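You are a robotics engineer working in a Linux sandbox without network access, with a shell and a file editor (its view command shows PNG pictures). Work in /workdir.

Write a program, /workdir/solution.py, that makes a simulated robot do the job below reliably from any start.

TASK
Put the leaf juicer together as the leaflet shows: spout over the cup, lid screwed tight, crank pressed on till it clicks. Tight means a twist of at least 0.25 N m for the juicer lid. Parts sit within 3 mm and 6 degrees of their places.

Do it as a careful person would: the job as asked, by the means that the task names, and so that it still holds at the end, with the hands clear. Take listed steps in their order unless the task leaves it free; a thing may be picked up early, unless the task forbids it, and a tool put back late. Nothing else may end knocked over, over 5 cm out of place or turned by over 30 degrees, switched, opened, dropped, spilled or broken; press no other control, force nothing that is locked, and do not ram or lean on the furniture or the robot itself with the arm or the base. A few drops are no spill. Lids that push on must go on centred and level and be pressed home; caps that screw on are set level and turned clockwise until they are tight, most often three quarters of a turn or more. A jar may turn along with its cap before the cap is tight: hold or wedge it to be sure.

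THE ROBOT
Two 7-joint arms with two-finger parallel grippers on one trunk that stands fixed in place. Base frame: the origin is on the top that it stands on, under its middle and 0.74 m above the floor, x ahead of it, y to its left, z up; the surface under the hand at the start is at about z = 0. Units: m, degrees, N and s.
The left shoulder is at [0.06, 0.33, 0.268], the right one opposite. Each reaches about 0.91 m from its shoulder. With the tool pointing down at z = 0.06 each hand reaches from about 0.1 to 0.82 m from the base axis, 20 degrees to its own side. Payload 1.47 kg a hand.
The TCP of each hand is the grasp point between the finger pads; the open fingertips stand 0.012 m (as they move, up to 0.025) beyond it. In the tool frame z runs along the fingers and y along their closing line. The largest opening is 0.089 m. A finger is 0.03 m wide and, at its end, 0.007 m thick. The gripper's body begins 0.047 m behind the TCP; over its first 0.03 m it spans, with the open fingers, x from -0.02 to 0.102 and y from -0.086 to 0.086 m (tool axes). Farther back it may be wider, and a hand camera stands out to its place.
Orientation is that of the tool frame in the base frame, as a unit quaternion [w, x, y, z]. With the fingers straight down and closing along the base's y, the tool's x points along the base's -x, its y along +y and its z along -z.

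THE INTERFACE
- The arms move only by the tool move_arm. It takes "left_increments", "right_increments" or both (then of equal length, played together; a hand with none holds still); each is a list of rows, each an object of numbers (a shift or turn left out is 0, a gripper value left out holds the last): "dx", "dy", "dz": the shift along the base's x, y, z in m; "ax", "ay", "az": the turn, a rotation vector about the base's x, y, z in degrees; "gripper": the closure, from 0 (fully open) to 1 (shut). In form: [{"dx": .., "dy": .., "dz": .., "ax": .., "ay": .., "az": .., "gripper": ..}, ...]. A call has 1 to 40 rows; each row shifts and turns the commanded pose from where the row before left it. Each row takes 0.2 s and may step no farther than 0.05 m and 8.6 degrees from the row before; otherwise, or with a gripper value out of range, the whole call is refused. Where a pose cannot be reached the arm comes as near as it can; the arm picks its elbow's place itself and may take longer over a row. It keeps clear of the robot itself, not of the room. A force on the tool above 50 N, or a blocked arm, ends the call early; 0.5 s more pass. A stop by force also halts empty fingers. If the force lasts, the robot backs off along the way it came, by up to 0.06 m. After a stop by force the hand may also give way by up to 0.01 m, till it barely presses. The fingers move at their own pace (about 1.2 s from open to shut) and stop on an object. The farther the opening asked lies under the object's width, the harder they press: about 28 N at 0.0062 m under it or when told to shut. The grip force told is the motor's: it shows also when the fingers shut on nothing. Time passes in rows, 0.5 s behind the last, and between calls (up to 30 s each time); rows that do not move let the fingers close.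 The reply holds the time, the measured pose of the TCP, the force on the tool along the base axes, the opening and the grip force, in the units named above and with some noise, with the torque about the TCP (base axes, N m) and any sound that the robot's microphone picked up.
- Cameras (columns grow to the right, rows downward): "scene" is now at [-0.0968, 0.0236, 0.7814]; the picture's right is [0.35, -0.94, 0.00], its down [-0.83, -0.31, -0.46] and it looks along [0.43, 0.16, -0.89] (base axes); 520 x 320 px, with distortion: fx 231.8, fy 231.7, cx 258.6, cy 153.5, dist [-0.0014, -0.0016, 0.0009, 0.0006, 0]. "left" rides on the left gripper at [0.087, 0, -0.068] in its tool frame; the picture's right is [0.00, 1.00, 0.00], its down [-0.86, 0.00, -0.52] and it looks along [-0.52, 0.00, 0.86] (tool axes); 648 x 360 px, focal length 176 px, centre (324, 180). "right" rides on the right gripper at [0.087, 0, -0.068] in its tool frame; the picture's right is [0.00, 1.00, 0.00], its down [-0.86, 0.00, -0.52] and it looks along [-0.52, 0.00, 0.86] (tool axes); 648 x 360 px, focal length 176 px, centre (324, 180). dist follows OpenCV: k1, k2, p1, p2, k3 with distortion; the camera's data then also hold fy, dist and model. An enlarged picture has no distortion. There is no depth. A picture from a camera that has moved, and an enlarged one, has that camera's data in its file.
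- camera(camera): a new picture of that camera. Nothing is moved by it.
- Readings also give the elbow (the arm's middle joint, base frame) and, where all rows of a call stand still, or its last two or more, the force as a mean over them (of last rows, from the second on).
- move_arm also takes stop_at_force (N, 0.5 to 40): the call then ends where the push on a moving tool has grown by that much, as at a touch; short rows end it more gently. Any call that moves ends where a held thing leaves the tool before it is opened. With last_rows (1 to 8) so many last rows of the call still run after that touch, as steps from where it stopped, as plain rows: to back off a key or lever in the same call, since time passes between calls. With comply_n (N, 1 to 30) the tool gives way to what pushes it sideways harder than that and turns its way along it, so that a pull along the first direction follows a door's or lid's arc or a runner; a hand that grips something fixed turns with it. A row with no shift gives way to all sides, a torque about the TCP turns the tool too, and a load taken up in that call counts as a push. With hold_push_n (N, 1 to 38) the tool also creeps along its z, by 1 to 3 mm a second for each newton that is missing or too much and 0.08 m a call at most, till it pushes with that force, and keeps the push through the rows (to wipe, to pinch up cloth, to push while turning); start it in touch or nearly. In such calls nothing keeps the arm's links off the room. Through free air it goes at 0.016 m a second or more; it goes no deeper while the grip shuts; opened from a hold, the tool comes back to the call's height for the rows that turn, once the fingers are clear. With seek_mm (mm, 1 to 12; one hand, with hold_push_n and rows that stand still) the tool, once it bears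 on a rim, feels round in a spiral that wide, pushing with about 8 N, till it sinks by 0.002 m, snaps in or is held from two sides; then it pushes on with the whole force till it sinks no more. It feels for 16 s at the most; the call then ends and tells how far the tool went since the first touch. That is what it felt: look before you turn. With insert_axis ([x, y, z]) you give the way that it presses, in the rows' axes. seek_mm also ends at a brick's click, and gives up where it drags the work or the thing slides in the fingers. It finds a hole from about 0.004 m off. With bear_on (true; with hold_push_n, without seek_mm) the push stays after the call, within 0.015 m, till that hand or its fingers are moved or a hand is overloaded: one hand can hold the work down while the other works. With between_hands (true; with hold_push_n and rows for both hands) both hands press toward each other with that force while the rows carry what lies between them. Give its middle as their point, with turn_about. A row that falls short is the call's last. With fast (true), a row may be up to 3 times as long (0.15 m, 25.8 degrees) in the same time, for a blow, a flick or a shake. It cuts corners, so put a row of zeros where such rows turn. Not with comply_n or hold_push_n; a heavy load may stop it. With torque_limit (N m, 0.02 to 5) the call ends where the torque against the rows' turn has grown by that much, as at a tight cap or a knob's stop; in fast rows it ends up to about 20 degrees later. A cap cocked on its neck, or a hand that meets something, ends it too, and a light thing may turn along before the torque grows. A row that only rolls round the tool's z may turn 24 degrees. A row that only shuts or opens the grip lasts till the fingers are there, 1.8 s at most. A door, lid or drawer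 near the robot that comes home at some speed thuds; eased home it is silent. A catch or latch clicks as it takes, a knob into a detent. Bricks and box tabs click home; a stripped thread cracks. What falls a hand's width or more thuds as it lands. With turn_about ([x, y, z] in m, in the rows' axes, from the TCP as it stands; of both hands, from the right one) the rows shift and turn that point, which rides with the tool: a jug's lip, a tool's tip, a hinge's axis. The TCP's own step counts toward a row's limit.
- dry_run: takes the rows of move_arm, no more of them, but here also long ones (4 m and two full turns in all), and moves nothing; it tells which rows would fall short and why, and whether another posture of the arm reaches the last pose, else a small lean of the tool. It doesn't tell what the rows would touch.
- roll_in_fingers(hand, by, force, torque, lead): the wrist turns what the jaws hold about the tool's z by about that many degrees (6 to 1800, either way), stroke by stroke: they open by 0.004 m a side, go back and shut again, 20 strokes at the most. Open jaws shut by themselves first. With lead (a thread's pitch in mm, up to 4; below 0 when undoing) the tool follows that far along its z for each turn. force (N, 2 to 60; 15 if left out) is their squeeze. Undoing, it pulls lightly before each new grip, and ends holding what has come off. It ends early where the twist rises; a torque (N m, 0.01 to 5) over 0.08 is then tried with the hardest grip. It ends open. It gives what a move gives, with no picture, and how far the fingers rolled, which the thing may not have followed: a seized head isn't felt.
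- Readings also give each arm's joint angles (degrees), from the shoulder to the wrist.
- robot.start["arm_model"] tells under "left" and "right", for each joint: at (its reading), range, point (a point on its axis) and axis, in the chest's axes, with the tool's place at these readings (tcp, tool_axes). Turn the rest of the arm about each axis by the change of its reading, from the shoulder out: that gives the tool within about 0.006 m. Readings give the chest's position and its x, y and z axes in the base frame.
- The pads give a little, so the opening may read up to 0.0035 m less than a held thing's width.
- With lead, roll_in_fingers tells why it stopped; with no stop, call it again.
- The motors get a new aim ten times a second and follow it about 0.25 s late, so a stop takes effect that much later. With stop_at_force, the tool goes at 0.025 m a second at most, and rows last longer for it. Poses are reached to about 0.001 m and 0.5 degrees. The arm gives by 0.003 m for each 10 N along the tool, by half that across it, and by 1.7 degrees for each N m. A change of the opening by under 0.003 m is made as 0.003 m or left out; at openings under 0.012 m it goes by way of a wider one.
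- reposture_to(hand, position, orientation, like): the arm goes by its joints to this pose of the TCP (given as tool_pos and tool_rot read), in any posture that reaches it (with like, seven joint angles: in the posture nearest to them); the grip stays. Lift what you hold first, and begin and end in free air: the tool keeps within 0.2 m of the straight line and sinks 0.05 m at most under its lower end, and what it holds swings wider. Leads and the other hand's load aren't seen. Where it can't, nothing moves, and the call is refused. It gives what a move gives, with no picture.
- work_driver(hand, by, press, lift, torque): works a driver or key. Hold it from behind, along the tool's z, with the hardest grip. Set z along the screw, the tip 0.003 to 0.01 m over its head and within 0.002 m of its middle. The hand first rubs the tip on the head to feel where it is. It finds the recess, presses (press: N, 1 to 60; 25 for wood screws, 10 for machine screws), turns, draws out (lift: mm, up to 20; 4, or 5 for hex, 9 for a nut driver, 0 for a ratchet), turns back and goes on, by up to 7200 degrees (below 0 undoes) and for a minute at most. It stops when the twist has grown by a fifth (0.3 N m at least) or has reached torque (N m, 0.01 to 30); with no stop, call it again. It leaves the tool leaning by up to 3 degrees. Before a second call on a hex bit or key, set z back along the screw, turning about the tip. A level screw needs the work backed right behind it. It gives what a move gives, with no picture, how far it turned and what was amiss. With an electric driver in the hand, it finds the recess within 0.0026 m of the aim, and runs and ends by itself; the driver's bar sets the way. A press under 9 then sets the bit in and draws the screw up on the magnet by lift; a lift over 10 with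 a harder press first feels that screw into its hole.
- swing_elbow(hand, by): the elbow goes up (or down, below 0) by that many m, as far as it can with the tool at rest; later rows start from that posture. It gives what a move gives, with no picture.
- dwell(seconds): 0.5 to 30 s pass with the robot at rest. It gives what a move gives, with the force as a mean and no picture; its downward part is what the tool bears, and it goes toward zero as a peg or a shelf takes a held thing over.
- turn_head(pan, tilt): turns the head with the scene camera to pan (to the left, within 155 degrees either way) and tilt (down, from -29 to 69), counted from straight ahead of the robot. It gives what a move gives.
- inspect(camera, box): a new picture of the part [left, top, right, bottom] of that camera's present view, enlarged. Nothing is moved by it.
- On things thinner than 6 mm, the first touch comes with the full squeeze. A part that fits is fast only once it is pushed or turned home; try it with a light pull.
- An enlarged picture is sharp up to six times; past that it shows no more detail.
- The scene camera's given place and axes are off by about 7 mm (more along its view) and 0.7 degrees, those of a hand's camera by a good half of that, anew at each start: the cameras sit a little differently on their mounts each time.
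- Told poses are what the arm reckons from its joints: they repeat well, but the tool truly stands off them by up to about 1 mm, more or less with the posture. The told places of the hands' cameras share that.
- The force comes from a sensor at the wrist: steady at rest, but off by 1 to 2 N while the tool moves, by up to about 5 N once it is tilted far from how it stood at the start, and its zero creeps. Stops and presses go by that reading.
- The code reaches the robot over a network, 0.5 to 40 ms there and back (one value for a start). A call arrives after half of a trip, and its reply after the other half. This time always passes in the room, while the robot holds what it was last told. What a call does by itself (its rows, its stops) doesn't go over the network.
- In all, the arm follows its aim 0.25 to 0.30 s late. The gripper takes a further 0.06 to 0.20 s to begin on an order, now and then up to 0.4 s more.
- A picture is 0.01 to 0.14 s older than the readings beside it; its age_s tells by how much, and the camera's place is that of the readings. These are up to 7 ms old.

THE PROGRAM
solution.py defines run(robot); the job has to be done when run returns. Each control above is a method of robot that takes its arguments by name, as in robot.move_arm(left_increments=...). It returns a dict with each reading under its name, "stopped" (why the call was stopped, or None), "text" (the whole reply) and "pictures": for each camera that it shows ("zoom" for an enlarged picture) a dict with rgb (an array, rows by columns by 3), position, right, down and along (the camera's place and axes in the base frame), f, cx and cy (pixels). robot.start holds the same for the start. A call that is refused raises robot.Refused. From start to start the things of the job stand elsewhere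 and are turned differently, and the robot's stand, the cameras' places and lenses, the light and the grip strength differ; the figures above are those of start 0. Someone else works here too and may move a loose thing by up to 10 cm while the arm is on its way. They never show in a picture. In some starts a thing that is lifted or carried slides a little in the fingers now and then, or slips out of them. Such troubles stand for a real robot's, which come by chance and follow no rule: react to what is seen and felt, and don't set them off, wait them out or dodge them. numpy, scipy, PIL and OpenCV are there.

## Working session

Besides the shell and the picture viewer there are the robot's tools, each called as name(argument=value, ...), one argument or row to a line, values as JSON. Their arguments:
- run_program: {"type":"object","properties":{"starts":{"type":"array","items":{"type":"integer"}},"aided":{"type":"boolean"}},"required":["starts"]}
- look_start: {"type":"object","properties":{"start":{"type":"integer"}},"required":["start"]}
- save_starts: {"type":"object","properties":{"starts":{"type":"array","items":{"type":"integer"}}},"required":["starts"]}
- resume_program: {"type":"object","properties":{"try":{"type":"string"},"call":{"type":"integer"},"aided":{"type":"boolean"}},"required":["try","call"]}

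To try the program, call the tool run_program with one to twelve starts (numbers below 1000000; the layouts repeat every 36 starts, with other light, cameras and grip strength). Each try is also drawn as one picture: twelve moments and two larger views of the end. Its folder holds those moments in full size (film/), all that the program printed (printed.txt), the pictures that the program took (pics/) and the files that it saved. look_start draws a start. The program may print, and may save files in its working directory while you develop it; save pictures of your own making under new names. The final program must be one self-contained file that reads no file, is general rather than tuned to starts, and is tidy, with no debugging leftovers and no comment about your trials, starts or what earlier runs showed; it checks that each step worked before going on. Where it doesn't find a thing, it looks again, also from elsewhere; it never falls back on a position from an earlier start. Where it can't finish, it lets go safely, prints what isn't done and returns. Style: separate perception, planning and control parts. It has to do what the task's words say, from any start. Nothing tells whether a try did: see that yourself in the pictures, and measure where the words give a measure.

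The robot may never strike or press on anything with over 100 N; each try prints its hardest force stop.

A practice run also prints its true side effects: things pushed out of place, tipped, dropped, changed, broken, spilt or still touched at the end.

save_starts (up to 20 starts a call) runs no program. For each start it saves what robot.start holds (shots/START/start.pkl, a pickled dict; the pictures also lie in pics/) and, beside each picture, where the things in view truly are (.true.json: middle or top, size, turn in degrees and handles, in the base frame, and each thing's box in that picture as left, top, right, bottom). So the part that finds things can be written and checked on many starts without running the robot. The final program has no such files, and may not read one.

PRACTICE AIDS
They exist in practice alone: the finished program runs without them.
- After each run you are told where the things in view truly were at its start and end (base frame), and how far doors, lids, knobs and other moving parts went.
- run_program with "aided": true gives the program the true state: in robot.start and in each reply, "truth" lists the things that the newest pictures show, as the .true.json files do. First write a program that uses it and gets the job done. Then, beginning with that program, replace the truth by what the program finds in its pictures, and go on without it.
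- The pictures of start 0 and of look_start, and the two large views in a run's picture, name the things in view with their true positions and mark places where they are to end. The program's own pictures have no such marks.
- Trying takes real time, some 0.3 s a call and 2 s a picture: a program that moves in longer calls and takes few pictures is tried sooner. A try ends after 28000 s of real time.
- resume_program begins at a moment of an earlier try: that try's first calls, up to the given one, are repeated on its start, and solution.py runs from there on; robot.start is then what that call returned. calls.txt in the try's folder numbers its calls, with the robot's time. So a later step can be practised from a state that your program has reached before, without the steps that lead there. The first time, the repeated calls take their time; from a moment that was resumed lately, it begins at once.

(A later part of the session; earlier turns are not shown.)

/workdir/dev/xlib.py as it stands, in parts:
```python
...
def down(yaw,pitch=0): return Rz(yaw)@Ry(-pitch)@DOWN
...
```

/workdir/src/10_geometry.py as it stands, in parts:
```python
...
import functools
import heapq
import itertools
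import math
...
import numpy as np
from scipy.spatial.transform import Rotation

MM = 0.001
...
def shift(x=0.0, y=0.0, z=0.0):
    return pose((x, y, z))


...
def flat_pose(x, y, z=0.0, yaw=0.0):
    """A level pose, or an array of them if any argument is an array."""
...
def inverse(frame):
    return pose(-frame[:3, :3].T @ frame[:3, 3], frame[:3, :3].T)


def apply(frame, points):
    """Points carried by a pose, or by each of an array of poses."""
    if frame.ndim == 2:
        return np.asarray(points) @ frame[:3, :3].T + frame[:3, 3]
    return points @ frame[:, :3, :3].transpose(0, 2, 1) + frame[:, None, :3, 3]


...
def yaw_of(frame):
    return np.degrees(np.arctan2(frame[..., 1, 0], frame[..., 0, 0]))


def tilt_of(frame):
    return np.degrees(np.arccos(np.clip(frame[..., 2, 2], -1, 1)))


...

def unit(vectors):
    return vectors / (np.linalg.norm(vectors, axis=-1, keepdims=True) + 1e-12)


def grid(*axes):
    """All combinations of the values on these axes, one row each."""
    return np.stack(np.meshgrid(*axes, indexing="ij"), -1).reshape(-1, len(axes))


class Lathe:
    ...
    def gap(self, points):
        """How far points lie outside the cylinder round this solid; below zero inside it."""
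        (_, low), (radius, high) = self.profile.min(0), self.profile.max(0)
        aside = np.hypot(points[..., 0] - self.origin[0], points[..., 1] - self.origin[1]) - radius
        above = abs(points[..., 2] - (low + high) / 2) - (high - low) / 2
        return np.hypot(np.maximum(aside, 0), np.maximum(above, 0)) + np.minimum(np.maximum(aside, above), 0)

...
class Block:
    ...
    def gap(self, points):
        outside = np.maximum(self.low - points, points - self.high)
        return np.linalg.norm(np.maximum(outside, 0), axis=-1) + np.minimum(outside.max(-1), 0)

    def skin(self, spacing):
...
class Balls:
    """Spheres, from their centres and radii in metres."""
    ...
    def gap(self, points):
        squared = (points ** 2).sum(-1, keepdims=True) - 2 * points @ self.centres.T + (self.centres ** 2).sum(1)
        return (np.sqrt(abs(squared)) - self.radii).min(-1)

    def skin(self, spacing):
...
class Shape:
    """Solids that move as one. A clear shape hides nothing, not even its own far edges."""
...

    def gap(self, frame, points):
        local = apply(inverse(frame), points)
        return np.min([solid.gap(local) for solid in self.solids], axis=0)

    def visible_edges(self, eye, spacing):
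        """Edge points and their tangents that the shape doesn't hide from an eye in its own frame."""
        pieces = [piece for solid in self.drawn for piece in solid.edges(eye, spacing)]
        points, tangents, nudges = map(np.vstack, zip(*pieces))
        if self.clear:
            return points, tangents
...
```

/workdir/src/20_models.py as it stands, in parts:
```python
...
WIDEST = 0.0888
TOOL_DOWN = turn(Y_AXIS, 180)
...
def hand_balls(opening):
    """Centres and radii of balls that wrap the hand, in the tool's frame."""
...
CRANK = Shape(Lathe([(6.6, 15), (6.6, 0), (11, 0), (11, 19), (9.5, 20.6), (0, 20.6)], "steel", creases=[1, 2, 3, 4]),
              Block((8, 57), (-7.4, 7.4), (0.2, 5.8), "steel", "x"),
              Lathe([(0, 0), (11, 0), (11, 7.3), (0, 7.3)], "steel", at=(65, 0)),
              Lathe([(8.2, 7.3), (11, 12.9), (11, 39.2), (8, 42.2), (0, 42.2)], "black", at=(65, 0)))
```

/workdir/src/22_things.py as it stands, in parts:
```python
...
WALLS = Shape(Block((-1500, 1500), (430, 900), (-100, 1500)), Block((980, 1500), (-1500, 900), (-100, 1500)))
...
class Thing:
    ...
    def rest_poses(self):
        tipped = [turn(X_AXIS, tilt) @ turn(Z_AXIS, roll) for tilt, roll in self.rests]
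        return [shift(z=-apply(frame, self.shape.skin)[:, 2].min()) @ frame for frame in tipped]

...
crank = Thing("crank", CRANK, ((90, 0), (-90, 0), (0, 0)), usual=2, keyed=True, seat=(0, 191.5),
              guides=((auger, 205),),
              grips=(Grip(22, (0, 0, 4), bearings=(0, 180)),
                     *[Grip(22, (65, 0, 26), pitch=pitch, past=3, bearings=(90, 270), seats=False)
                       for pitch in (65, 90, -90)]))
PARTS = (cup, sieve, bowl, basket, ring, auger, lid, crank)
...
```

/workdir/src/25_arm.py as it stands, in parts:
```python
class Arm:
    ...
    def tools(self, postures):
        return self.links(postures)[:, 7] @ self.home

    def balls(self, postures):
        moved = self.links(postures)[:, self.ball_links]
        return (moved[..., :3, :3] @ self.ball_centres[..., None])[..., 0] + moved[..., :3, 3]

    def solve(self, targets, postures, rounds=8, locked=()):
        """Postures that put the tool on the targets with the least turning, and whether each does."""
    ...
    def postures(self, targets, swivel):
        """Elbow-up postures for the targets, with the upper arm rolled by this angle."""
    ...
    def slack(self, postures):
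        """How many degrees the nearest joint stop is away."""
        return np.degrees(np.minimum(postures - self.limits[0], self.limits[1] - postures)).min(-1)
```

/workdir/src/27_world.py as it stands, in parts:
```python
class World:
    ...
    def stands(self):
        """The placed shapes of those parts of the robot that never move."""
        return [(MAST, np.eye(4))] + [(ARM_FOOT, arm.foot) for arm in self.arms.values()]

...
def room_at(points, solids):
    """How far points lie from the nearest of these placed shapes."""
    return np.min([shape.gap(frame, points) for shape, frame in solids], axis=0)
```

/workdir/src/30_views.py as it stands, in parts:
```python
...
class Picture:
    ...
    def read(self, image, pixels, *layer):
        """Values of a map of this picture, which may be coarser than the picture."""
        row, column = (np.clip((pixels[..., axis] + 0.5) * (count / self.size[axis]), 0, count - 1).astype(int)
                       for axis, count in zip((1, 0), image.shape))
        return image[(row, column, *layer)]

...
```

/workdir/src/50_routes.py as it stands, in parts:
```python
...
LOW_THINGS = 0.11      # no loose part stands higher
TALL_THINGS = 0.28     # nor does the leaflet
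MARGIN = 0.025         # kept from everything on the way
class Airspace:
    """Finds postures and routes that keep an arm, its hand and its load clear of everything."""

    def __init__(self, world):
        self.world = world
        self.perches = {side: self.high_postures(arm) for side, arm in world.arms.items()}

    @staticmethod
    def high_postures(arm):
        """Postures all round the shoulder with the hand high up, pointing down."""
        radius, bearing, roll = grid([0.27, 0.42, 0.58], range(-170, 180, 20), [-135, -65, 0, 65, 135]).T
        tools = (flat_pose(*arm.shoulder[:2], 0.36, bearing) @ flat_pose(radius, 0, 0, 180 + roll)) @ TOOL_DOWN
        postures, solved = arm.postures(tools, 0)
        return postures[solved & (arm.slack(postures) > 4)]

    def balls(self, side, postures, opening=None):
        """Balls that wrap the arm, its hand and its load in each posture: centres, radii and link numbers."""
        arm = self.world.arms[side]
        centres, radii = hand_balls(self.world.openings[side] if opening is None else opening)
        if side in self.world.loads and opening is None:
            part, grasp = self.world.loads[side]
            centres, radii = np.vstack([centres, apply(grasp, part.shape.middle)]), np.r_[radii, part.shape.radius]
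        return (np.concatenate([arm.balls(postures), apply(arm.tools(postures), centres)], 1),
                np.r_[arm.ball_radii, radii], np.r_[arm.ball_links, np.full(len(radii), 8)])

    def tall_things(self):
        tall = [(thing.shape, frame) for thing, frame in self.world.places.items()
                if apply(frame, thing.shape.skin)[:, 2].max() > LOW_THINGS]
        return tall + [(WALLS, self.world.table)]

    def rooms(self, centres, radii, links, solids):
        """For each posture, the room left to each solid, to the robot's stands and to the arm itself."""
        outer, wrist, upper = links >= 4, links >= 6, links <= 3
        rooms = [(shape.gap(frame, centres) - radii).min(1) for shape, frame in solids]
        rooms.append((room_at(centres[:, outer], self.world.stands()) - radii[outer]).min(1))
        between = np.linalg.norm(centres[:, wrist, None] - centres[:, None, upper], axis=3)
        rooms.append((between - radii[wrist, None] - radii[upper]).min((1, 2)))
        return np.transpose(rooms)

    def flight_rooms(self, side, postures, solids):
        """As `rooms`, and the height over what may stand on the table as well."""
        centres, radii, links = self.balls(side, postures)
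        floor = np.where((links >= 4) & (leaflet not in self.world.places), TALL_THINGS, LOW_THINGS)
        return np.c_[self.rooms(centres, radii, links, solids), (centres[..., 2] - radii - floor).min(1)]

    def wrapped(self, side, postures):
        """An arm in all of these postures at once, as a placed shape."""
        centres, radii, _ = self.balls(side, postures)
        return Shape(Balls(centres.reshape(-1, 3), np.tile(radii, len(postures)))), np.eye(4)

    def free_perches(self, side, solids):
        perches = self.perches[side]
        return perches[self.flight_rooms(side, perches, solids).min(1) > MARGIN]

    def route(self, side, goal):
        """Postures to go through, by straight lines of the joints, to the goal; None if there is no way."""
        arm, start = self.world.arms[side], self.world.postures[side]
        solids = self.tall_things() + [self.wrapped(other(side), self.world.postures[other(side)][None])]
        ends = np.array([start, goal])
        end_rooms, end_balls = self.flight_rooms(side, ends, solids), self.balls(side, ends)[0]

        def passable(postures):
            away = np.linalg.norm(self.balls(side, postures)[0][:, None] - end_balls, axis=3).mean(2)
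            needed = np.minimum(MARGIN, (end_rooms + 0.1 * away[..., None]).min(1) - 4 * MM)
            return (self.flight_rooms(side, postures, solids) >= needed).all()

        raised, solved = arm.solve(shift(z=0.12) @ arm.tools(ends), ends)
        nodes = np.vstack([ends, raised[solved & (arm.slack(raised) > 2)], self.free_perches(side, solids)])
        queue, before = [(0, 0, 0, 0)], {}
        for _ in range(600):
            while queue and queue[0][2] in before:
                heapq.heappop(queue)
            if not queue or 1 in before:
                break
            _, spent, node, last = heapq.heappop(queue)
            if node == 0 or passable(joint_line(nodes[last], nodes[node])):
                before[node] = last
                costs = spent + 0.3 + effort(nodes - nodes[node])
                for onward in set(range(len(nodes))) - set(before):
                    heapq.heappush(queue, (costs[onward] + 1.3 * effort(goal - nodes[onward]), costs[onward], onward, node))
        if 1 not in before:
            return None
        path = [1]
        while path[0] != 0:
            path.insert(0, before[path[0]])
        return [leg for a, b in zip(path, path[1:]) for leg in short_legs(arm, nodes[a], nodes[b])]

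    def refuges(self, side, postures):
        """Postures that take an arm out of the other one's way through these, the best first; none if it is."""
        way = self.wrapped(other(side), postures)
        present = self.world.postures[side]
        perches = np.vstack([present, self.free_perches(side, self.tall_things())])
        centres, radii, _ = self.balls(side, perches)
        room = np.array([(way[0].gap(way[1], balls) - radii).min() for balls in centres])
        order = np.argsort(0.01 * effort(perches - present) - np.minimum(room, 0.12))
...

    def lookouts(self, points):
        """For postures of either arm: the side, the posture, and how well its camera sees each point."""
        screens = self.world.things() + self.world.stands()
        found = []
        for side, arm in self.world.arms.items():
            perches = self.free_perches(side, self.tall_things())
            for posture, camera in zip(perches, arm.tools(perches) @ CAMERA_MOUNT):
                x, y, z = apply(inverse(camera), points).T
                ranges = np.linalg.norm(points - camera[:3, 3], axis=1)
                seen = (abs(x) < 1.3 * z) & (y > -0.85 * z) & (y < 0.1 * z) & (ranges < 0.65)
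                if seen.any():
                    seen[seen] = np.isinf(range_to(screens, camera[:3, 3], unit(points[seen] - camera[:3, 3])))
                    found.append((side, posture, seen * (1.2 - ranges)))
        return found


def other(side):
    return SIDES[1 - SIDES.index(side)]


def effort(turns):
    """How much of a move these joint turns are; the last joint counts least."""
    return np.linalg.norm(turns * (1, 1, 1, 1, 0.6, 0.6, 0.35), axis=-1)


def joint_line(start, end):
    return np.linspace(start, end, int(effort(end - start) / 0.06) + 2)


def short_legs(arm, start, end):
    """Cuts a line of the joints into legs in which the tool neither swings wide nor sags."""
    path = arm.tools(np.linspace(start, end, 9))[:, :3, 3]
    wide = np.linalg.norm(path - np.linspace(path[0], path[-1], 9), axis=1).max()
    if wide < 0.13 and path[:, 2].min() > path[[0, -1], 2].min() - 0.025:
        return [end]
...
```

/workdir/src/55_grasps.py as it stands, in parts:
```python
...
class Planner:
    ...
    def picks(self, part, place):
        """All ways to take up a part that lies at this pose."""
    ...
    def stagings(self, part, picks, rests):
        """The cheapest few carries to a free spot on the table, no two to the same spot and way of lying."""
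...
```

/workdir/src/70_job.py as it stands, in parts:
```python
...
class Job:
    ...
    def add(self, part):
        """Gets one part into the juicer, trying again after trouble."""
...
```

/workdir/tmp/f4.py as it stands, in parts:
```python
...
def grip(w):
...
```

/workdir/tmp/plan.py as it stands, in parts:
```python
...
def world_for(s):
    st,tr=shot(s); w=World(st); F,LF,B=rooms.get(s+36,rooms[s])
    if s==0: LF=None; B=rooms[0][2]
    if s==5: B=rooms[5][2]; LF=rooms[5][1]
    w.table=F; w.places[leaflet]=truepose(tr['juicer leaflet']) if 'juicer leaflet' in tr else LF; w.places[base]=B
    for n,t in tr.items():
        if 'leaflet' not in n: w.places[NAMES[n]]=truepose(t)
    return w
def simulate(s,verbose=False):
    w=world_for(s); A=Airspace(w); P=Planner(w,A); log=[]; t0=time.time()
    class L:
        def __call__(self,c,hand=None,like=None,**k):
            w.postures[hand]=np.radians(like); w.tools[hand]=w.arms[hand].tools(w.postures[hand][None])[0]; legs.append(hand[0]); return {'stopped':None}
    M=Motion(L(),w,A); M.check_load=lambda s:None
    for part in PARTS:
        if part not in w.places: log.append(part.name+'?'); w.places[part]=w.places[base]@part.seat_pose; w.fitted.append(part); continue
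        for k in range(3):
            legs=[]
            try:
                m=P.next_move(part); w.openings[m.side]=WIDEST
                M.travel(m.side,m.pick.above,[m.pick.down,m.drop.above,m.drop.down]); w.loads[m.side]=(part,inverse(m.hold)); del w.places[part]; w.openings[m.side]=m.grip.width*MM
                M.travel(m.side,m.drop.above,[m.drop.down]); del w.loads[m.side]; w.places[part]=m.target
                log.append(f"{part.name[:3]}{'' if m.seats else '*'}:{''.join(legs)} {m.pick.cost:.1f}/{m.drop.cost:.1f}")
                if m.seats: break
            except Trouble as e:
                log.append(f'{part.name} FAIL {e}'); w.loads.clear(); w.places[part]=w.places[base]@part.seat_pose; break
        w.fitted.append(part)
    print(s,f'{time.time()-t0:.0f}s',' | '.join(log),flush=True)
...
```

```bash
cd /workdir && cat > tmp/d2.py <<'E'
import sys; S=int(sys.argv[1]); sys.argv=['x','()']
exec(open('/workdir/tmp/plan.py').read().split("if __name__")[0])
r0=Airspace.route; f0=Airspace.refuges; n=[0]
def route(self,side,goal):
    t=time.time(); r=r0(self,side,goal); w=self.world
    solids = self.tall_things() + [self.wrapped(other(side), w.postures[other(side)][None])]
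    print(' route',side,None if r is None else len(r),f'{time.time()-t:.1f}s','from',np.degrees(w.postures[side]).round(),w.tools[side][:3,3],'to',np.degrees(goal).round(),w.arms[side].tools(goal[None])[0,:3,3])
    if r is None:
        print((self.flight_rooms(side,np.array([w.postures[side],goal]),solids)*1000).round(), len(self.free_perches(side,solids)))
        n[0]+=1
        if n[0]>2: sys.exit()
    return r
def refuges(self,side,p):
    r=f0(self,side,p); print(' refuges',side,len(r)); return r
Airspace.route=route; Airspace.refuges=refuges
w=world_for(S); print('base',w.places[base][:3,3],yaw_of(w.places[base]),'table',w.table[:3,3],yaw_of(w.table),'leaf',w.places[leaflet][:3,3])
simulate(S)
E
timeout 250 python3 tmp/d2.py 27 | cut -c1-220 & timeout 250 python3 tmp/d2.py 1 | cut -c1-220 > tmp/o1; wait; cat tmp/o1
```

```text
base [ 0.24 -0.17  0.  ] -89.61117882037676 table [ 0.36 -0.21 -0.  ] -90.36994956034101 leaf [ 0.54 -0.23  0.  ]
 refuges right 6
 route right 2 0.0s from [-49. -38.  20. 128.  12.  88. 146.] [ 0.34 -0.43  0.35] to [-170.   23.    0.   64.    0.   92.  135.] [-0.51 -0.43  0.36]
 route left 1 0.0s from [  34.   -7.   18.   98.    2.   88. -128.] [ 0.32 -0.03  0.38] to [ 84.  15.   0. 102.   0.  63. 106.] [ 0.12 -0.21  0.2 ]
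 refuges right 0
 route left 2 0.0s from [ 84.  15.   0. 102.   0.  63. 106.] [ 0.12 -0.21  0.2 ] to [ 73.  26.   0.  86.   0.  68. -17.] [ 0.24 -0.24  0.2 ]
 refuges left 6
 route left 1 0.0s from [ 73.  26.   0.  86.   0.  68. -17.] [ 0.24 -0.24  0.2 ] to [50. 23.  0. 64.  0. 92. 65.] [ 0.43 -0.11  0.36]
 route right 2 0.0s from [-170.   23.    0.   64.    0.   92.  135.] [-0.51 -0.43  0.36] to [-42. -40.   0. 157.  -0.  63. 127.] [ 0.26 -0.51  0.2 ]
 refuges left 0
 route right 1 0.0s from [-42. -40.   0. 157.  -0.  63. 127.] [ 0.26 -0.51  0.2 ] to [ 72. -73. -35. 163. -33.  87. 152.] [ 0.24 -0.24  0.2 ]
 refuges right 6
 route right 3 0.1s from [ 72. -73. -35. 163. -33.  87. 152.] [ 0.24 -0.24  0.2 ] to [130. -40.   0. 129.  -0.  90. 135.] [-0.11 -0.12  0.36]
 route left 1 0.0s from [50. 23.  0. 64.  0. 92. 65.] [ 0.43 -0.11  0.36] to [ 36. -32.   0. 146.  -0.  66.  70.] [0.31 0.15 0.23]
 refuges right 0
 route left 1 0.0s from [ 36. -32.   0. 146.  -0.  66.  70.] [0.31 0.15 0.23] to [ 71.  12.   0. 101.   0.  66. -94.] [ 0.24 -0.17  0.23]
 refuges left 6
 route left 4 0.0s from [ 71.  12.   0. 101.   0.  66. -94.] [ 0.24 -0.17  0.23] to [-150.   23.    0.   64.    0.   92.  -65.] [-0.44  0.62  0.36]
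 route right None 2.1s from [130. -40.   0. 129.  -0.  90. 135.] [-0.11 -0.12  0.36] to [ 81.  10.   0. 106.   0.  64. 130.] [0.14 0.18 0.22]
[[521. 264. 572. 354.  15. 183. 106.]
 [397. 243. 564. 107.  50. 260.  95.]] 237
 refuges left 0
 route right None 2.3s from [130. -40.   0. 129.  -0.  90. 135.] [-0.11 -0.12  0.36] to [ 77. -35.   0. 154.  -0.  61.  62.] [ 0.12 -0.05  0.19]
[[521. 262. 264. 572. 354.  15. 183. 106.]
 [355.  91.  91. 554. 298.  74. 175.  64.]] 237
 refuges left 0
 route right None 2.3s from [130. -40.   0. 129.  -0.  90. 135.] [-0.11 -0.12  0.36] to [ 25. -28.   0. 132.  -0.  75. 141.] [ 0.36 -0.19  0.29]
[[521. 262. 259. 264. 572. 354.  15. 183. 106.]
 [227. 128. 127. 136. 341. 512. 191. 229. 106.]] 237
base [ 0.24 -0.28 -0.  ] -89.53175873633387 table [ 0.36 -0.32 -0.  ] -90.09781783392388 leaf [ 0.54 -0.34  0.  ]
 refuges left 6
 route left 1 0.0s from [  20.   16.   22.   83.   -6.   82. -138.] [ 0.5  -0.01  0.32] to [  10.   23.    0.   64.   -0.   92. -135.] [0.63 0.23 0.36]
 route right 1 0.0s from [-50. -20.  12. 122.   4.  78. 140.] [ 0.36 -0.55  0.32] to [ -31.  -41.  -70.  155.    9.   89. -130.] [ 0.16 -0.46  0.19]
 refuges left 0
 route right 2 0.0s from [ -31.  -41.  -70.  155.    9.   89. -130.] [ 0.16 -0.46  0.19] to [  19.   15.    0.  121.   75.   69. -133.] [0.46 0.02 0.19]
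 refuges right 6
 route right None 2.1s from [  19.   15.    0.  121.   75.   69. -133.] [0.46 0.02 0.19] to [ 150.   23.    0.   64.    0.   92. -135.] [-0.44 -0.04  0.36]
[[121. 225. 192. 187. 257.  55.]
 [531. 719. 434. 126. 260. 106.]] 232
 route right None 2.0s from [  19.   15.    0.  121.   75.   69. -133.] [0.46 0.02 0.19] to [150.  23.   0.  64.   0.  92. -65.] [-0.44 -0.04  0.36]
[[121. 225. 192. 187. 257.  55.]
 [531. 719. 434. 126. 260. 106.]] 232
 route right None 2.0s from [  19.   15.    0.  121.   75.   69. -133.] [0.46 0.02 0.19] to [150.  23.   0.  64.   0.  92.  -0.] [-0.44 -0.04  0.36]
[[121. 225. 192. 187. 257.  55.]
 [531. 719. 434. 126. 260. 106.]] 232
```

```bash
cd /workdir && cat > tmp/d3.py <<'E'
import sys; sys.argv=['x','()']
exec(open('/workdir/tmp/plan.py').read().split("if __name__")[0])
for s in range(36):
    w=world_for(s); T=w.table; B=w.places[base]
    ps={t.name[:3]:(round(F[0,3],2),round(F[1,3],2)) for t,F in w.places.items() if t in PARTS}
    xs=np.array(list(ps.values()))
    print(s,'T',T[:2,3],round(yaw_of(T)),'B',B[:2,3],round(yaw_of(B)),'n',len(ps),'x',xs[:,0].min(),xs[:,0].max(),'y',xs[:,1].min(),xs[:,1].max())
E
python3 tmp/d3.py
```

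```text
0 T [0.31 0.33] 45 B [0.38 0.22] 45 n 8 x 0.06 0.7 y 0.12 0.51
1 T [ 0.36 -0.32] -90 B [ 0.24 -0.28] -90 n 8 x 0.16 0.41 y -0.66 0.16
2 T [ 0.39 -0.17] -45 B [ 0.29 -0.24] -45 n 8 x 0.09 0.57 y -0.59 -0.02
3 T [ 0.3  -0.26] -91 B [ 0.19 -0.22] -90 n 8 x 0.12 0.31 y -0.67 0.19
4 T [ 0.4  -0.17] -45 B [ 0.29 -0.24] -46 n 8 x 0.02 0.64 y -0.54 0.14
5 T [ 0.11 -0.03] 136 B [0.2  0.03] 135 n 8 x -0.03 0.51 y -0.19 0.22
6 T [ 0.41 -0.17] -44 B [ 0.29 -0.24] -46 n 8 x 0.07 0.56 y -0.61 0.08
7 T [ 0.39 -0.18] -46 B [ 0.29 -0.24] -45 n 8 x 0.14 0.68 y -0.56 0.13
8 T [0.4  0.18] -136 B [0.33 0.27] -135 n 8 x -0.03 0.47 y -0.12 0.41
9 T [ 0.4  -0.18] -46 B [ 0.29 -0.24] -45 n 8 x 0.04 0.71 y -0.51 0.03
10 T [0.31 0.25] -90 B [0.19 0.27] -90 n 7 x 0.01 0.33 y 0.07 0.56
11 T [ 0.38 -0.23] -46 B [ 0.29 -0.31] -45 n 8 x 0.17 0.55 y -0.59 -0.01
12 T [0.39 0.17] -135 B [0.33 0.28] -135 n 8 x 0.15 0.61 y -0.01 0.44
13 T [0.33 0.17] -136 B [0.26 0.27] -135 n 7 x -0.1 0.47 y -0.15 0.55
14 T [0.35 0.14] -135 B [0.33 0.27] -135 n 8 x 0.2 0.7 y -0.03 0.57
15 T [ 0.38 -0.15] -45 B [ 0.29 -0.24] -45 n 8 x -0.07 0.64 y -0.52 0.02
16 T [0.31 0.23] -90 B [0.19 0.27] -88 n 8 x 0.04 0.39 y -0.07 0.58
17 T [0.36 0.1 ] -89 B [0.24 0.13] -91 n 8 x 0.11 0.38 y -0.31 0.52
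18 T [-0.21 -0.39] -135 B [-0.03 -0.01] 0 n 8 x 0.15 0.67 y 0.14 0.55
19 T [ 0.3  -0.05] -90 B [ 0.18 -0.03] -90 n 7 x -0.04 0.39 y -0.35 0.2
20 T [0.37 0.15] -133 B [0.33 0.27] -135 n 8 x 0.12 0.72 y -0.06 0.55
21 T [0.36 0.08] -90 B [0.24 0.13] -90 n 8 x 0.13 0.4 y -0.25 0.55
22 T [ 0.33 -0.17] -45 B [ 0.22 -0.24] -44 n 7 x -0.02 0.52 y -0.63 0.1
23 T [0.33 0.09] -135 B [0.26 0.2 ] -132 n 8 x -0.04 0.43 y -0.15 0.54
24 T [ 0.39 -0.23] -46 B [ 0.29 -0.31] -45 n 8 x 0.08 0.62 y -0.58 -0.05
25 T [0.4  0.16] -135 B [0.33 0.27] -135 n 8 x 0.09 0.6 y -0.08 0.44
26 T [0.4  0.15] -134 B [0.33 0.27] -135 n 8 x 0.06 0.54 y 0.12 0.62
27 T [ 0.36 -0.21] -90 B [ 0.24 -0.17] -90 n 8 x 0.12 0.42 y -0.58 0.18
28 T [ 0.31 -0.04] -90 B [ 0.19 -0.02] -90 n 8 x 0.09 0.29 y -0.43 0.43
29 T [0.38 0.16] -134 B [0.33 0.27] -135 n 8 x 0.14 0.71 y 0.03 0.59
30 T [ 0.11 -0.38] -130 B [0.23 0.32] -90 n 7 x 0.09 0.38 y -0.07 0.71
31 T [ 0.31 -0.32] 135 B [ 0.41 -0.26] 136 n 8 x 0.02 0.71 y -0.6 0.06
32 T [0.37 0.07] -90 B [0.24 0.08] -90 n 8 x 0.11 0.4 y -0.22 0.48
33 T [0.38 0.14] -135 B [0.33 0.27] -134 n 8 x 0.08 0.6 y 0.03 0.47
34 T [0.36 0.59] -90 B [0.69 0.64] 69 n 7 x 0.11 0.47 y -0.47 0.15
35 T [0.3  0.18] -122 B [0.33 0.27] -135 n 8 x 0.1 0.53 y -0.1 0.62
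```

```bash
cd /workdir && python3 - <<'E'
p='src/10_geometry.py'; s=open(p).read()
s=s.replace('''def unit(vectors):
    return vectors / (np.linalg.norm(vectors, axis=-1, keepdims=True) + 1e-12)
''','''def length(vectors):
    return np.sqrt(np.einsum("...i,...i", vectors, vectors))


def unit(vectors):
    return vectors / (length(vectors)[..., None] + 1e-12)


def gaps_between(points, centres, radii):
    """How far each point lies outside each of these balls."""
    squared = length(points)[..., None] ** 2 - 2 * points @ np.swapaxes(centres, -1, -2) + length(centres)[..., None, :] ** 2
    return np.sqrt(abs(squared)) - radii
''')
s=s.replace('''        outside = np.maximum(self.low - points, points - self.high)
        return np.linalg.norm(np.maximum(outside, 0), axis=-1) + np.minimum(outside.max(-1), 0)
''','''        outside = np.maximum(self.low - points, points - self.high)
        return length(np.maximum(outside, 0)) + np.minimum(np.maximum.reduce(list(outside.T)), 0)
''')
s=s.replace('''        squared = (points ** 2).sum(-1, keepdims=True) - 2 * points @ self.centres.T + (self.centres ** 2).sum(1)
        return (np.sqrt(abs(squared)) - self.radii).min(-1)
''','''        return gaps_between(points, self.centres, self.radii).min(1)
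''')
s=s.replace('''        aside = np.hypot(points[..., 0] - self.origin[0], points[..., 1] - self.origin[1]) - radius
        above = abs(points[..., 2] - (low + high) / 2) - (high - low) / 2
''','''        aside = length(points[:, :2] - self.origin[:2]) - radius
        above = abs(points[:, 2] - (low + high) / 2) - (high - low) / 2
''')
s=s.replace('''    def gap(self, frame, points):
        local = apply(inverse(frame), points)
        return np.min([solid.gap(local) for solid in self.solids], axis=0)
''','''    def gap(self, frame, points):
        """How far points lie outside the placed shape; far off, it is somewhat less than that."""
        local = apply(inverse(frame), np.reshape(points, (-1, 3)))
        gaps = length(local - self.middle) - self.radius
        near = gaps < 0.15
        if near.any():
            gaps[near] = functools.reduce(np.minimum, [solid.gap(local[near]) for solid in self.solids])
        return gaps.reshape(np.shape(points)[:-1])
''')
open(p,'w').write(s)

p='src/25_arm.py'; s=open(p).read()
s=s.replace('''    def balls(self, postures):
        moved = self.links(postures)[:, self.ball_links]
        return (moved[..., :3, :3] @ self.ball_centres[..., None])[..., 0] + moved[..., :3, 3]
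''','''    def balls(self, postures, in_hand=np.empty((0, 3))):
        """Where the centres of the balls that fill the arm are, followed by some points of the tool's frame."""
        moved = self.links(postures)
        return np.concatenate([*(apply(moved[:, link], self.ball_centres[self.ball_links == link]) for link in range(2, 8)),
                               apply(moved[:, 7] @ self.home, in_hand)], 1)
''')
open(p,'w').write(s)

p='src/50_routes.py'; s=open(p).read()
a=s.index('    @staticmethod\n    def high_postures'); b=s.index('    def lookouts(')
s=s[:a]+'''    @staticmethod
    def high_postures(arm):
        """Postures round the shoulder, short of the mast, with the hand high up and pointing down."""
        radius, bearing, roll = grid([0.27, 0.42, 0.58], range(-90, 160, 20), [-135, -65, 0, 65, 135]).T
        bearing = bearing * np.sign(arm.shoulder[1])
        tools = (flat_pose(*arm.shoulder[:2], 0.36, bearing) @ flat_pose(radius, 0, 0, 180 + roll)) @ TOOL_DOWN
        postures, solved = arm.postures(tools, 0)
        return postures[solved & (arm.slack(postures) > 4)]

    def balls(self, side, postures, opening=None):
        """Balls that wrap the arm, its hand and its load in each posture: centres, radii and link numbers."""
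        arm = self.world.arms[side]
        if side in self.world.loads and opening is None:
            part, grasp = self.world.loads[side]
            centres, radii = hand_balls(self.world.openings[side])
            centres, radii = np.vstack([centres, apply(grasp, part.shape.middle)]), np.r_[radii, part.shape.radius]
        else:
            centres, radii = hand_balls(opening or WIDEST)
        return arm.balls(postures, centres), np.r_[arm.ball_radii, radii], np.r_[arm.ball_links, np.full(len(radii), 8)]

    def tall_things(self):
        tall = [(thing.shape, frame) for thing, frame in self.world.places.items()
                if apply(frame, thing.shape.skin)[:, 2].max() > LOW_THINGS]
        return tall + [(WALLS, self.world.table)]

    def rooms(self, centres, radii, links, solids):
        """For each posture, the room left to each solid, to the robot's stands and to the arm itself."""
        outer, wrist, upper = links >= 4, links >= 6, links <= 3
        rooms = [(shape.gap(frame, centres) - radii).min(1) for shape, frame in solids]
        rooms.append((room_at(centres[:, outer], self.world.stands()) - radii[outer]).min(1))
        rooms.append((gaps_between(centres[:, wrist], centres[:, upper], radii[upper]) - radii[wrist, None]).min((1, 2)))
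        return np.transpose(rooms)

    def flight_rooms(self, centres, radii, links, solids):
        """As `rooms`, and the height over what may stand on the table as well."""
        floor = np.where((links >= 4) & (leaflet not in self.world.places), TALL_THINGS, LOW_THINGS)
        return np.c_[self.rooms(centres, radii, links, solids), (centres[..., 2] - radii - floor).min(1)]

    def wrapped(self, side, postures):
        """An arm in all of these postures at once, as a placed shape."""
        centres, radii, _ = self.balls(side, postures)
        return Shape(Balls(centres.reshape(-1, 3), np.tile(radii, len(postures)))), np.eye(4)

    def free_perches(self, side, solids):
        perches = self.perches[side]
        return perches[self.flight_rooms(*self.balls(side, perches), solids).min(1) > 1.5 * MARGIN]

    def route(self, side, goal):
        """Postures to go through, by straight lines of the joints, to the goal; None if there is no way."""
        arm, start = self.world.arms[side], self.world.postures[side]
        solids = self.tall_things() + [self.wrapped(other(side), self.world.postures[other(side)][None])]
        ends = np.array([start, goal])
        end_balls = self.balls(side, ends)
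        end_rooms = self.flight_rooms(*end_balls, solids)

        def passable(postures):
            """Near an end that has less room than the margin, the margin may be that much less."""
            balls = self.balls(side, postures)
            away = length(balls[0][:, None] - end_balls[0]).mean(2)
            needed = np.minimum(MARGIN, (end_rooms + 0.1 * away[..., None]).min(1) - 4 * MM)
            return (self.flight_rooms(*balls, solids) >= needed).all()

        if passable(joint_line(start, goal)):
            return short_legs(arm, start, goal)
        raised, solved = arm.solve(shift(z=0.12) @ arm.tools(ends), ends)
        nodes = np.vstack([ends, raised[solved & (arm.slack(raised) > 2)], self.free_perches(side, solids)])
        path = cheapest_path(0.3 + effort(nodes - nodes[:, None]), lambda a, b: passable(joint_line(nodes[a], nodes[b])))
        return path and [leg for a, b in zip(path, path[1:]) for leg in short_legs(arm, nodes[a], nodes[b])]

    def refuges(self, side, postures):
        """Postures that take an arm out of the other one's way through these, the best first; none if it is."""
        way, frame = self.wrapped(other(side), postures)
        present = self.world.postures[side]
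        perches = np.vstack([present, self.free_perches(side, self.tall_things())])
        centres, radii, links = self.balls(side, perches)
        room = np.array([(way.gap(frame, balls) - radii).min() for balls in centres])
        order = np.argsort(effort(perches - present) + 60 * np.maximum(0, 0.09 - room))
        return [] if room[0] > min(0.06, room.max() - 0.01) else perches[order[:4]]

'''+s[b:]
s=s.replace('''def other(side):''','''def cheapest_path(costs, passable, checks=400):
    """Nodes from 0 to 1 in a graph with these costs, whose edges are checked only as they are needed."""
    costs = costs.copy()
    checked = set()
    while len(checked) < checks:
        _, before = dijkstra(costs, indices=0, return_predecessors=True)
        if before[1] < 0:
            break
        path = [1]
        while path[0] != 0:
            path.insert(0, before[path[0]])
        for a, b in sorted(set(zip(path, path[1:])) - checked, key=min):
            checked.add((a, b))
            if not passable(a, b):
                costs[a, b] = costs[b, a] = np.inf
                break
        else:
            return path
    return None


def other(side):''')
s=s.replace("0.3 + effort(nodes - nodes[:, None]), lambda","0.5 + effort(nodes - nodes[:, None]) ** 1.5, lambda")
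s=s.replace("return np.linalg.norm(turns * (1, 1, 1, 1, 0.6, 0.6, 0.35), axis=-1)","return length(turns * (1, 1, 1, 1, 0.6, 0.6, 0.35))")
open(p,'w').write(s)
p='src/10_geometry.py'; s=open(p).read()
s=s.replace("import heapq\n","").replace("from scipy.spatial.transform","from scipy.sparse.csgraph import dijkstra\nfrom scipy.spatial.transform")
open(p,'w').write(s)
p='tmp/d2.py'; s=open(p).read()
s=s.replace("self.flight_rooms(side,np.array([w.postures[side],goal]),solids)","self.flight_rooms(*self.balls(side,np.array([w.postures[side],goal])),solids)")
open(p,'w').write(s)
p='tmp/plan.py'; s=open(p).read()
s=s.replace("    if s==5:","    if s==3: B=rooms[3][2] if False else B\n    if s in (18,30,34): return None\n    if s==5:")
s=s.replace("w=world_for(s); A=","w=world_for(s)\n    if w is None: return\n    A=")
open(p,'w').write(s)
E
(timeout 550 python3 tmp/plan.py "(27,0,1,2,3,4)" > tmp/o1 2>&1 &  timeout 550 python3 tmp/plan.py "(5,6,7,8,9,10)" > tmp/o2 2>&1 ; wait); cat tmp/o1 tmp/o2
```

```text
27 5s cup:rrlll 0.9/0.0 | sie:lrrr 0.4/3.7 | bow:rrll 0.0/0.0 | bas:llllrrrrr 0.0/0.1 | sea:rrr 1.4/0.0 | aug:rr 0.0/0.0 | lid:rr 1.6/0.0 | crank FAIL neither hand can bring the crank to its place
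0 6s cup:rll 0.0/0.0 | sie:ll 0.0/0.0 | bow:lrr 0.0/0.0 | basket FAIL the right arm has no free way | sea:llrr 0.0/0.0 | aug:rlll 0.1/0.0 | lid:ll 0.0/0.0 | crank FAIL neither hand can bring the crank to its place
1 9s cup*:lrrr 0.7/0.0 | cup:rll 0.0/1.0 | sie*:llrr 0.0/0.0 | sieve FAIL the left arm has no free way | bow:rlrl 0.0/0.0 | basket FAIL the left arm has no free way | seal ring FAIL the right arm has no free way | aug:rlrll 0.0/0.0 | lid:lrr 0.0/0.5 | crank FAIL neither hand can bring the crank to its place
2 6s cup:rr 2.1/0.1 | sie:rr 0.0/0.1 | bow:rlrrl 0.0/0.0 | bas:rllll 1.2/0.0 | sea:ll 0.0/0.0 | aug:lll 0.0/0.0 | lid:lrrr 0.0/0.0 | crank FAIL neither hand can bring the crank to its place
3 9s cup:rllrl 0.0/1.9 | sie:ll 0.0/1.9 | bow:lrl 0.0/0.0 | bas:lrrrrl 0.0/0.0 | sea:llllrrrrr 0.0/0.4 | aug:rr 0.0/0.2 | lid:rr 0.7/0.7 | crank FAIL neither hand can bring the crank to its place
4 8s cup:rr 0.0/0.1 | sie:rr 0.0/0.1 | bow:rrll 0.0/0.0 | bas:ll 0.0/0.0 | seal ring FAIL the right arm has no free way | aug:ll 2.0/0.0 | lid:lll 0.0/0.0 | crank FAIL neither hand can bring the crank to its place
5 2s cup:ll 0.9/0.4 | sie:ll 1.8/0.2 | bow:rll 0.0/0.0 | bas:lrr 0.0/0.0 | sea:rrr 0.0/0.0 | aug:rrr 0.0/0.0 | lid:lllrrr 0.4/0.0 | crank FAIL neither hand can bring the crank to its place
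6 6s cup:rr 0.9/0.1 | sie:rr 0.0/0.1 | bow:lrr 0.0/0.1 | bas:rrrll 0.5/0.0 | sea:ll 0.0/0.0 | aug:ll 0.0/0.0 | lid:lrrrr 0.0/0.0 | crank FAIL neither hand can bring the crank to its place
7 8s cup:rr 0.0/0.1 | sie:lrr 0.0/0.1 | bow:rrrll 0.0/0.0 | bas:ll 0.0/0.0 | seal ring FAIL the right arm has no free way | aug:lll 0.0/0.0 | lid:lrrr 0.0/0.0 | crank FAIL neither hand can bring the crank to its place
8 2s cup:llrr 0.0/0.0 | sie:lrrrr 3.0/0.0 | bow:rr 0.0/0.0 | bas:rllll 0.0/0.0 | sea:ll 0.0/0.0 | aug:ll 0.0/0.0 | lid:lll 0.1/0.0 | crank FAIL neither hand can bring the crank to its place
9 6s cup:rr 0.0/0.1 | sie:rr 0.0/0.1 | bow:lrr 0.0/0.1 | bas:lrr 0.0/0.0 | sea:rrrllll 1.0/0.0 | aug:ll 0.0/0.0 | lid:lrrr 0.0/0.0 | crank FAIL neither hand can bring the crank to its place
10 6s cup:llrr 0.0/0.0 | sie:rr 0.1/0.0 | bow*:rrr 0.1/0.0 | bow:lrlr 0.0/0.5 | basket? | sea:rlll 2.6/0.8 | aug:ll 0.0/0.4 | lid:lllrrrrrr 3.9/0.1 | crank FAIL neither hand can bring the crank to its place
```

```bash
cd /workdir && cat > tmp/d1.py <<'E'
import sys; sys.argv=['x','()']
exec(open('/workdir/tmp/plan.py').read().split("if __name__")[0])
for s in (27,0):
    w=world_for(s); A=Airspace(w); P=Planner(w,A)
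    F=w.places[crank]; print(s,F[:3,3]*1000,yaw_of(F),tilt_of(F),apply(F,CRANK.skin)[:,2].min()*1000)
    t=time.time(); pk=P.picks(crank,F); print('  picks',[(m.side,m.grip.pitch,round(m.cost,1)) for m in pk],time.time()-t)
    t=time.time(); st=P.stagings(crank,pk,crank.rest_poses[2:]); print('  stag',[(m.side,round(m.cost,1),tilt_of(m.target)) for m in st],time.time()-t)
    if st:
        pk=P.picks(crank,st[0].target); print('  picks',[(m.side,m.grip.pitch,round(m.cost,1)) for m in pk])
E
timeout 500 python3 tmp/d1.py; timeout 250 python3 tmp/d2.py 0 | grep -B3 -A3 None | cut -c1-220 & timeout 250 python3 tmp/d2.py 4 | grep -B3 -A3 None| cut -c1-220 > tmp/o1; wait; cat tmp/o1
```

```text
27 [ 419.86 -582.43   11.  ] -179.0 89.99999999999999 -5.204170427930421e-15
  picks [('right', 65, np.float64(0.9)), ('right', 90, np.float64(0.9)), ('right', -90, np.float64(0.4))] 0.10743880271911621
  stag [('right', np.float64(1.4), np.float64(0.0)), ('right', np.float64(1.5), np.float64(0.0)), ('right', np.float64(1.5), np.float64(0.0)), ('right', np.float64(1.6), np.float64(0.0)), ('right', np.float64(1.6), np.float64(0.0)), ('right', np.float64(2.6), np.float64(0.0))] 0.06458497047424316
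  picks [('left', 0, np.float64(0.6)), ('left', 0, np.float64(0.3)), ('left', 65, np.float64(1.0)), ('left', 65, np.float64(0.9)), ('right', 0, np.float64(1.1)), ('right', 0, np.float64(1.4)), ('right', 65, np.float64(1.3))]
0 [532.04 201.22  11.  ] -4.0 89.99999999999999 -5.204170427930421e-15
  picks [('left', 65, np.float64(1.2)), ('left', 90, np.float64(1.1)), ('left', -90, np.float64(0.9)), ('right', 65, np.float64(0.9))] 0.08211994171142578
  stag [('right', np.float64(1.3), np.float64(0.0)), ('right', np.float64(1.4), np.float64(0.0)), ('right', np.float64(1.4), np.float64(0.0)), ('left', np.float64(1.5), np.float64(0.0)), ('right', np.float64(1.5), np.float64(0.0)), ('right', np.float64(1.5), np.float64(0.0))] 0.16536164283752441
  picks [('left', 0, np.float64(1.2)), ('left', 0, np.float64(1.1)), ('left', 65, np.float64(3.1)), ('right', 0, np.float64(1.0)), ('right', 0, np.float64(0.5)), ('right', 65, np.float64(0.9)), ('right', 65, np.float64(0.5))]
 route right 1 0.0s from [  71.   11.    0.  103.   -0.   66. -135.] [0.23 0.17 0.23] to [ 60.  34.   0.  69.  -0.  76. -74.] [0.38 0.22 0.23]
 refuges left 4
 route left 3 0.1s from [-10. -40.   0. 129.  -0.  90.  65.] [0.33 0.38 0.36] to [ 50. -11.   0. 107.  -0.  84.  65.] [0.33 0.01 0.36]
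 route right None 0.4s from [ 60.  34.   0.  69.  -0.  76. -74.] [0.38 0.22 0.23] to [  90.   12.    0.  103.   -0.   65. -135.] [0.06 0.2  0.22]
[[121.  66. 433. -28. 132. 260. 101.]
 [153. 244. 247. -46.  15. 260.  95.]] 153
 refuges left 4
 refuges right 0
 route left 1 0.0s from [  58.  -17.    0.  135.   -0.   62. -114.] [0.26 0.01 0.22] to [  68.   28.    0.   73.   -0.   79. -113.] [ 0.29 -0.24  0.26]
 refuges left 4
 route left None 0.7s from [  68.   28.    0.   73.   -0.   79. -113.] [ 0.29 -0.24  0.26] to [-130.   23.    0.   64.   -0.   92. -135.] [-0.31  0.77  0.36]
[[148.  97.  88. 290. 101.  92. 260. 106.]
 [296. 566. 567. 175. 505. 112. 259. 106.]] 98
 route left None 0.7s from [  68.   28.    0.   73.   -0.   79. -113.] [ 0.29 -0.24  0.26] to [-130.   23.    0.   64.   -0.   92.  -65.] [-0.31  0.77  0.36]
[[148.  97.  88. 290. 101.  92. 260. 106.]
 [296. 566. 567. 147. 505. 112. 259. 106.]] 98
 route left None 0.7s from [  68.   28.    0.   73.   -0.   79. -113.] [ 0.29 -0.24  0.26] to [-130.   23.    0.   64.   -0.   92.    0.] [-0.31  0.77  0.36]
[[148.  97.  88. 290. 101.  92. 260. 106.]
 [296. 566. 567. 169. 506. 112. 259. 106.]] 98
```

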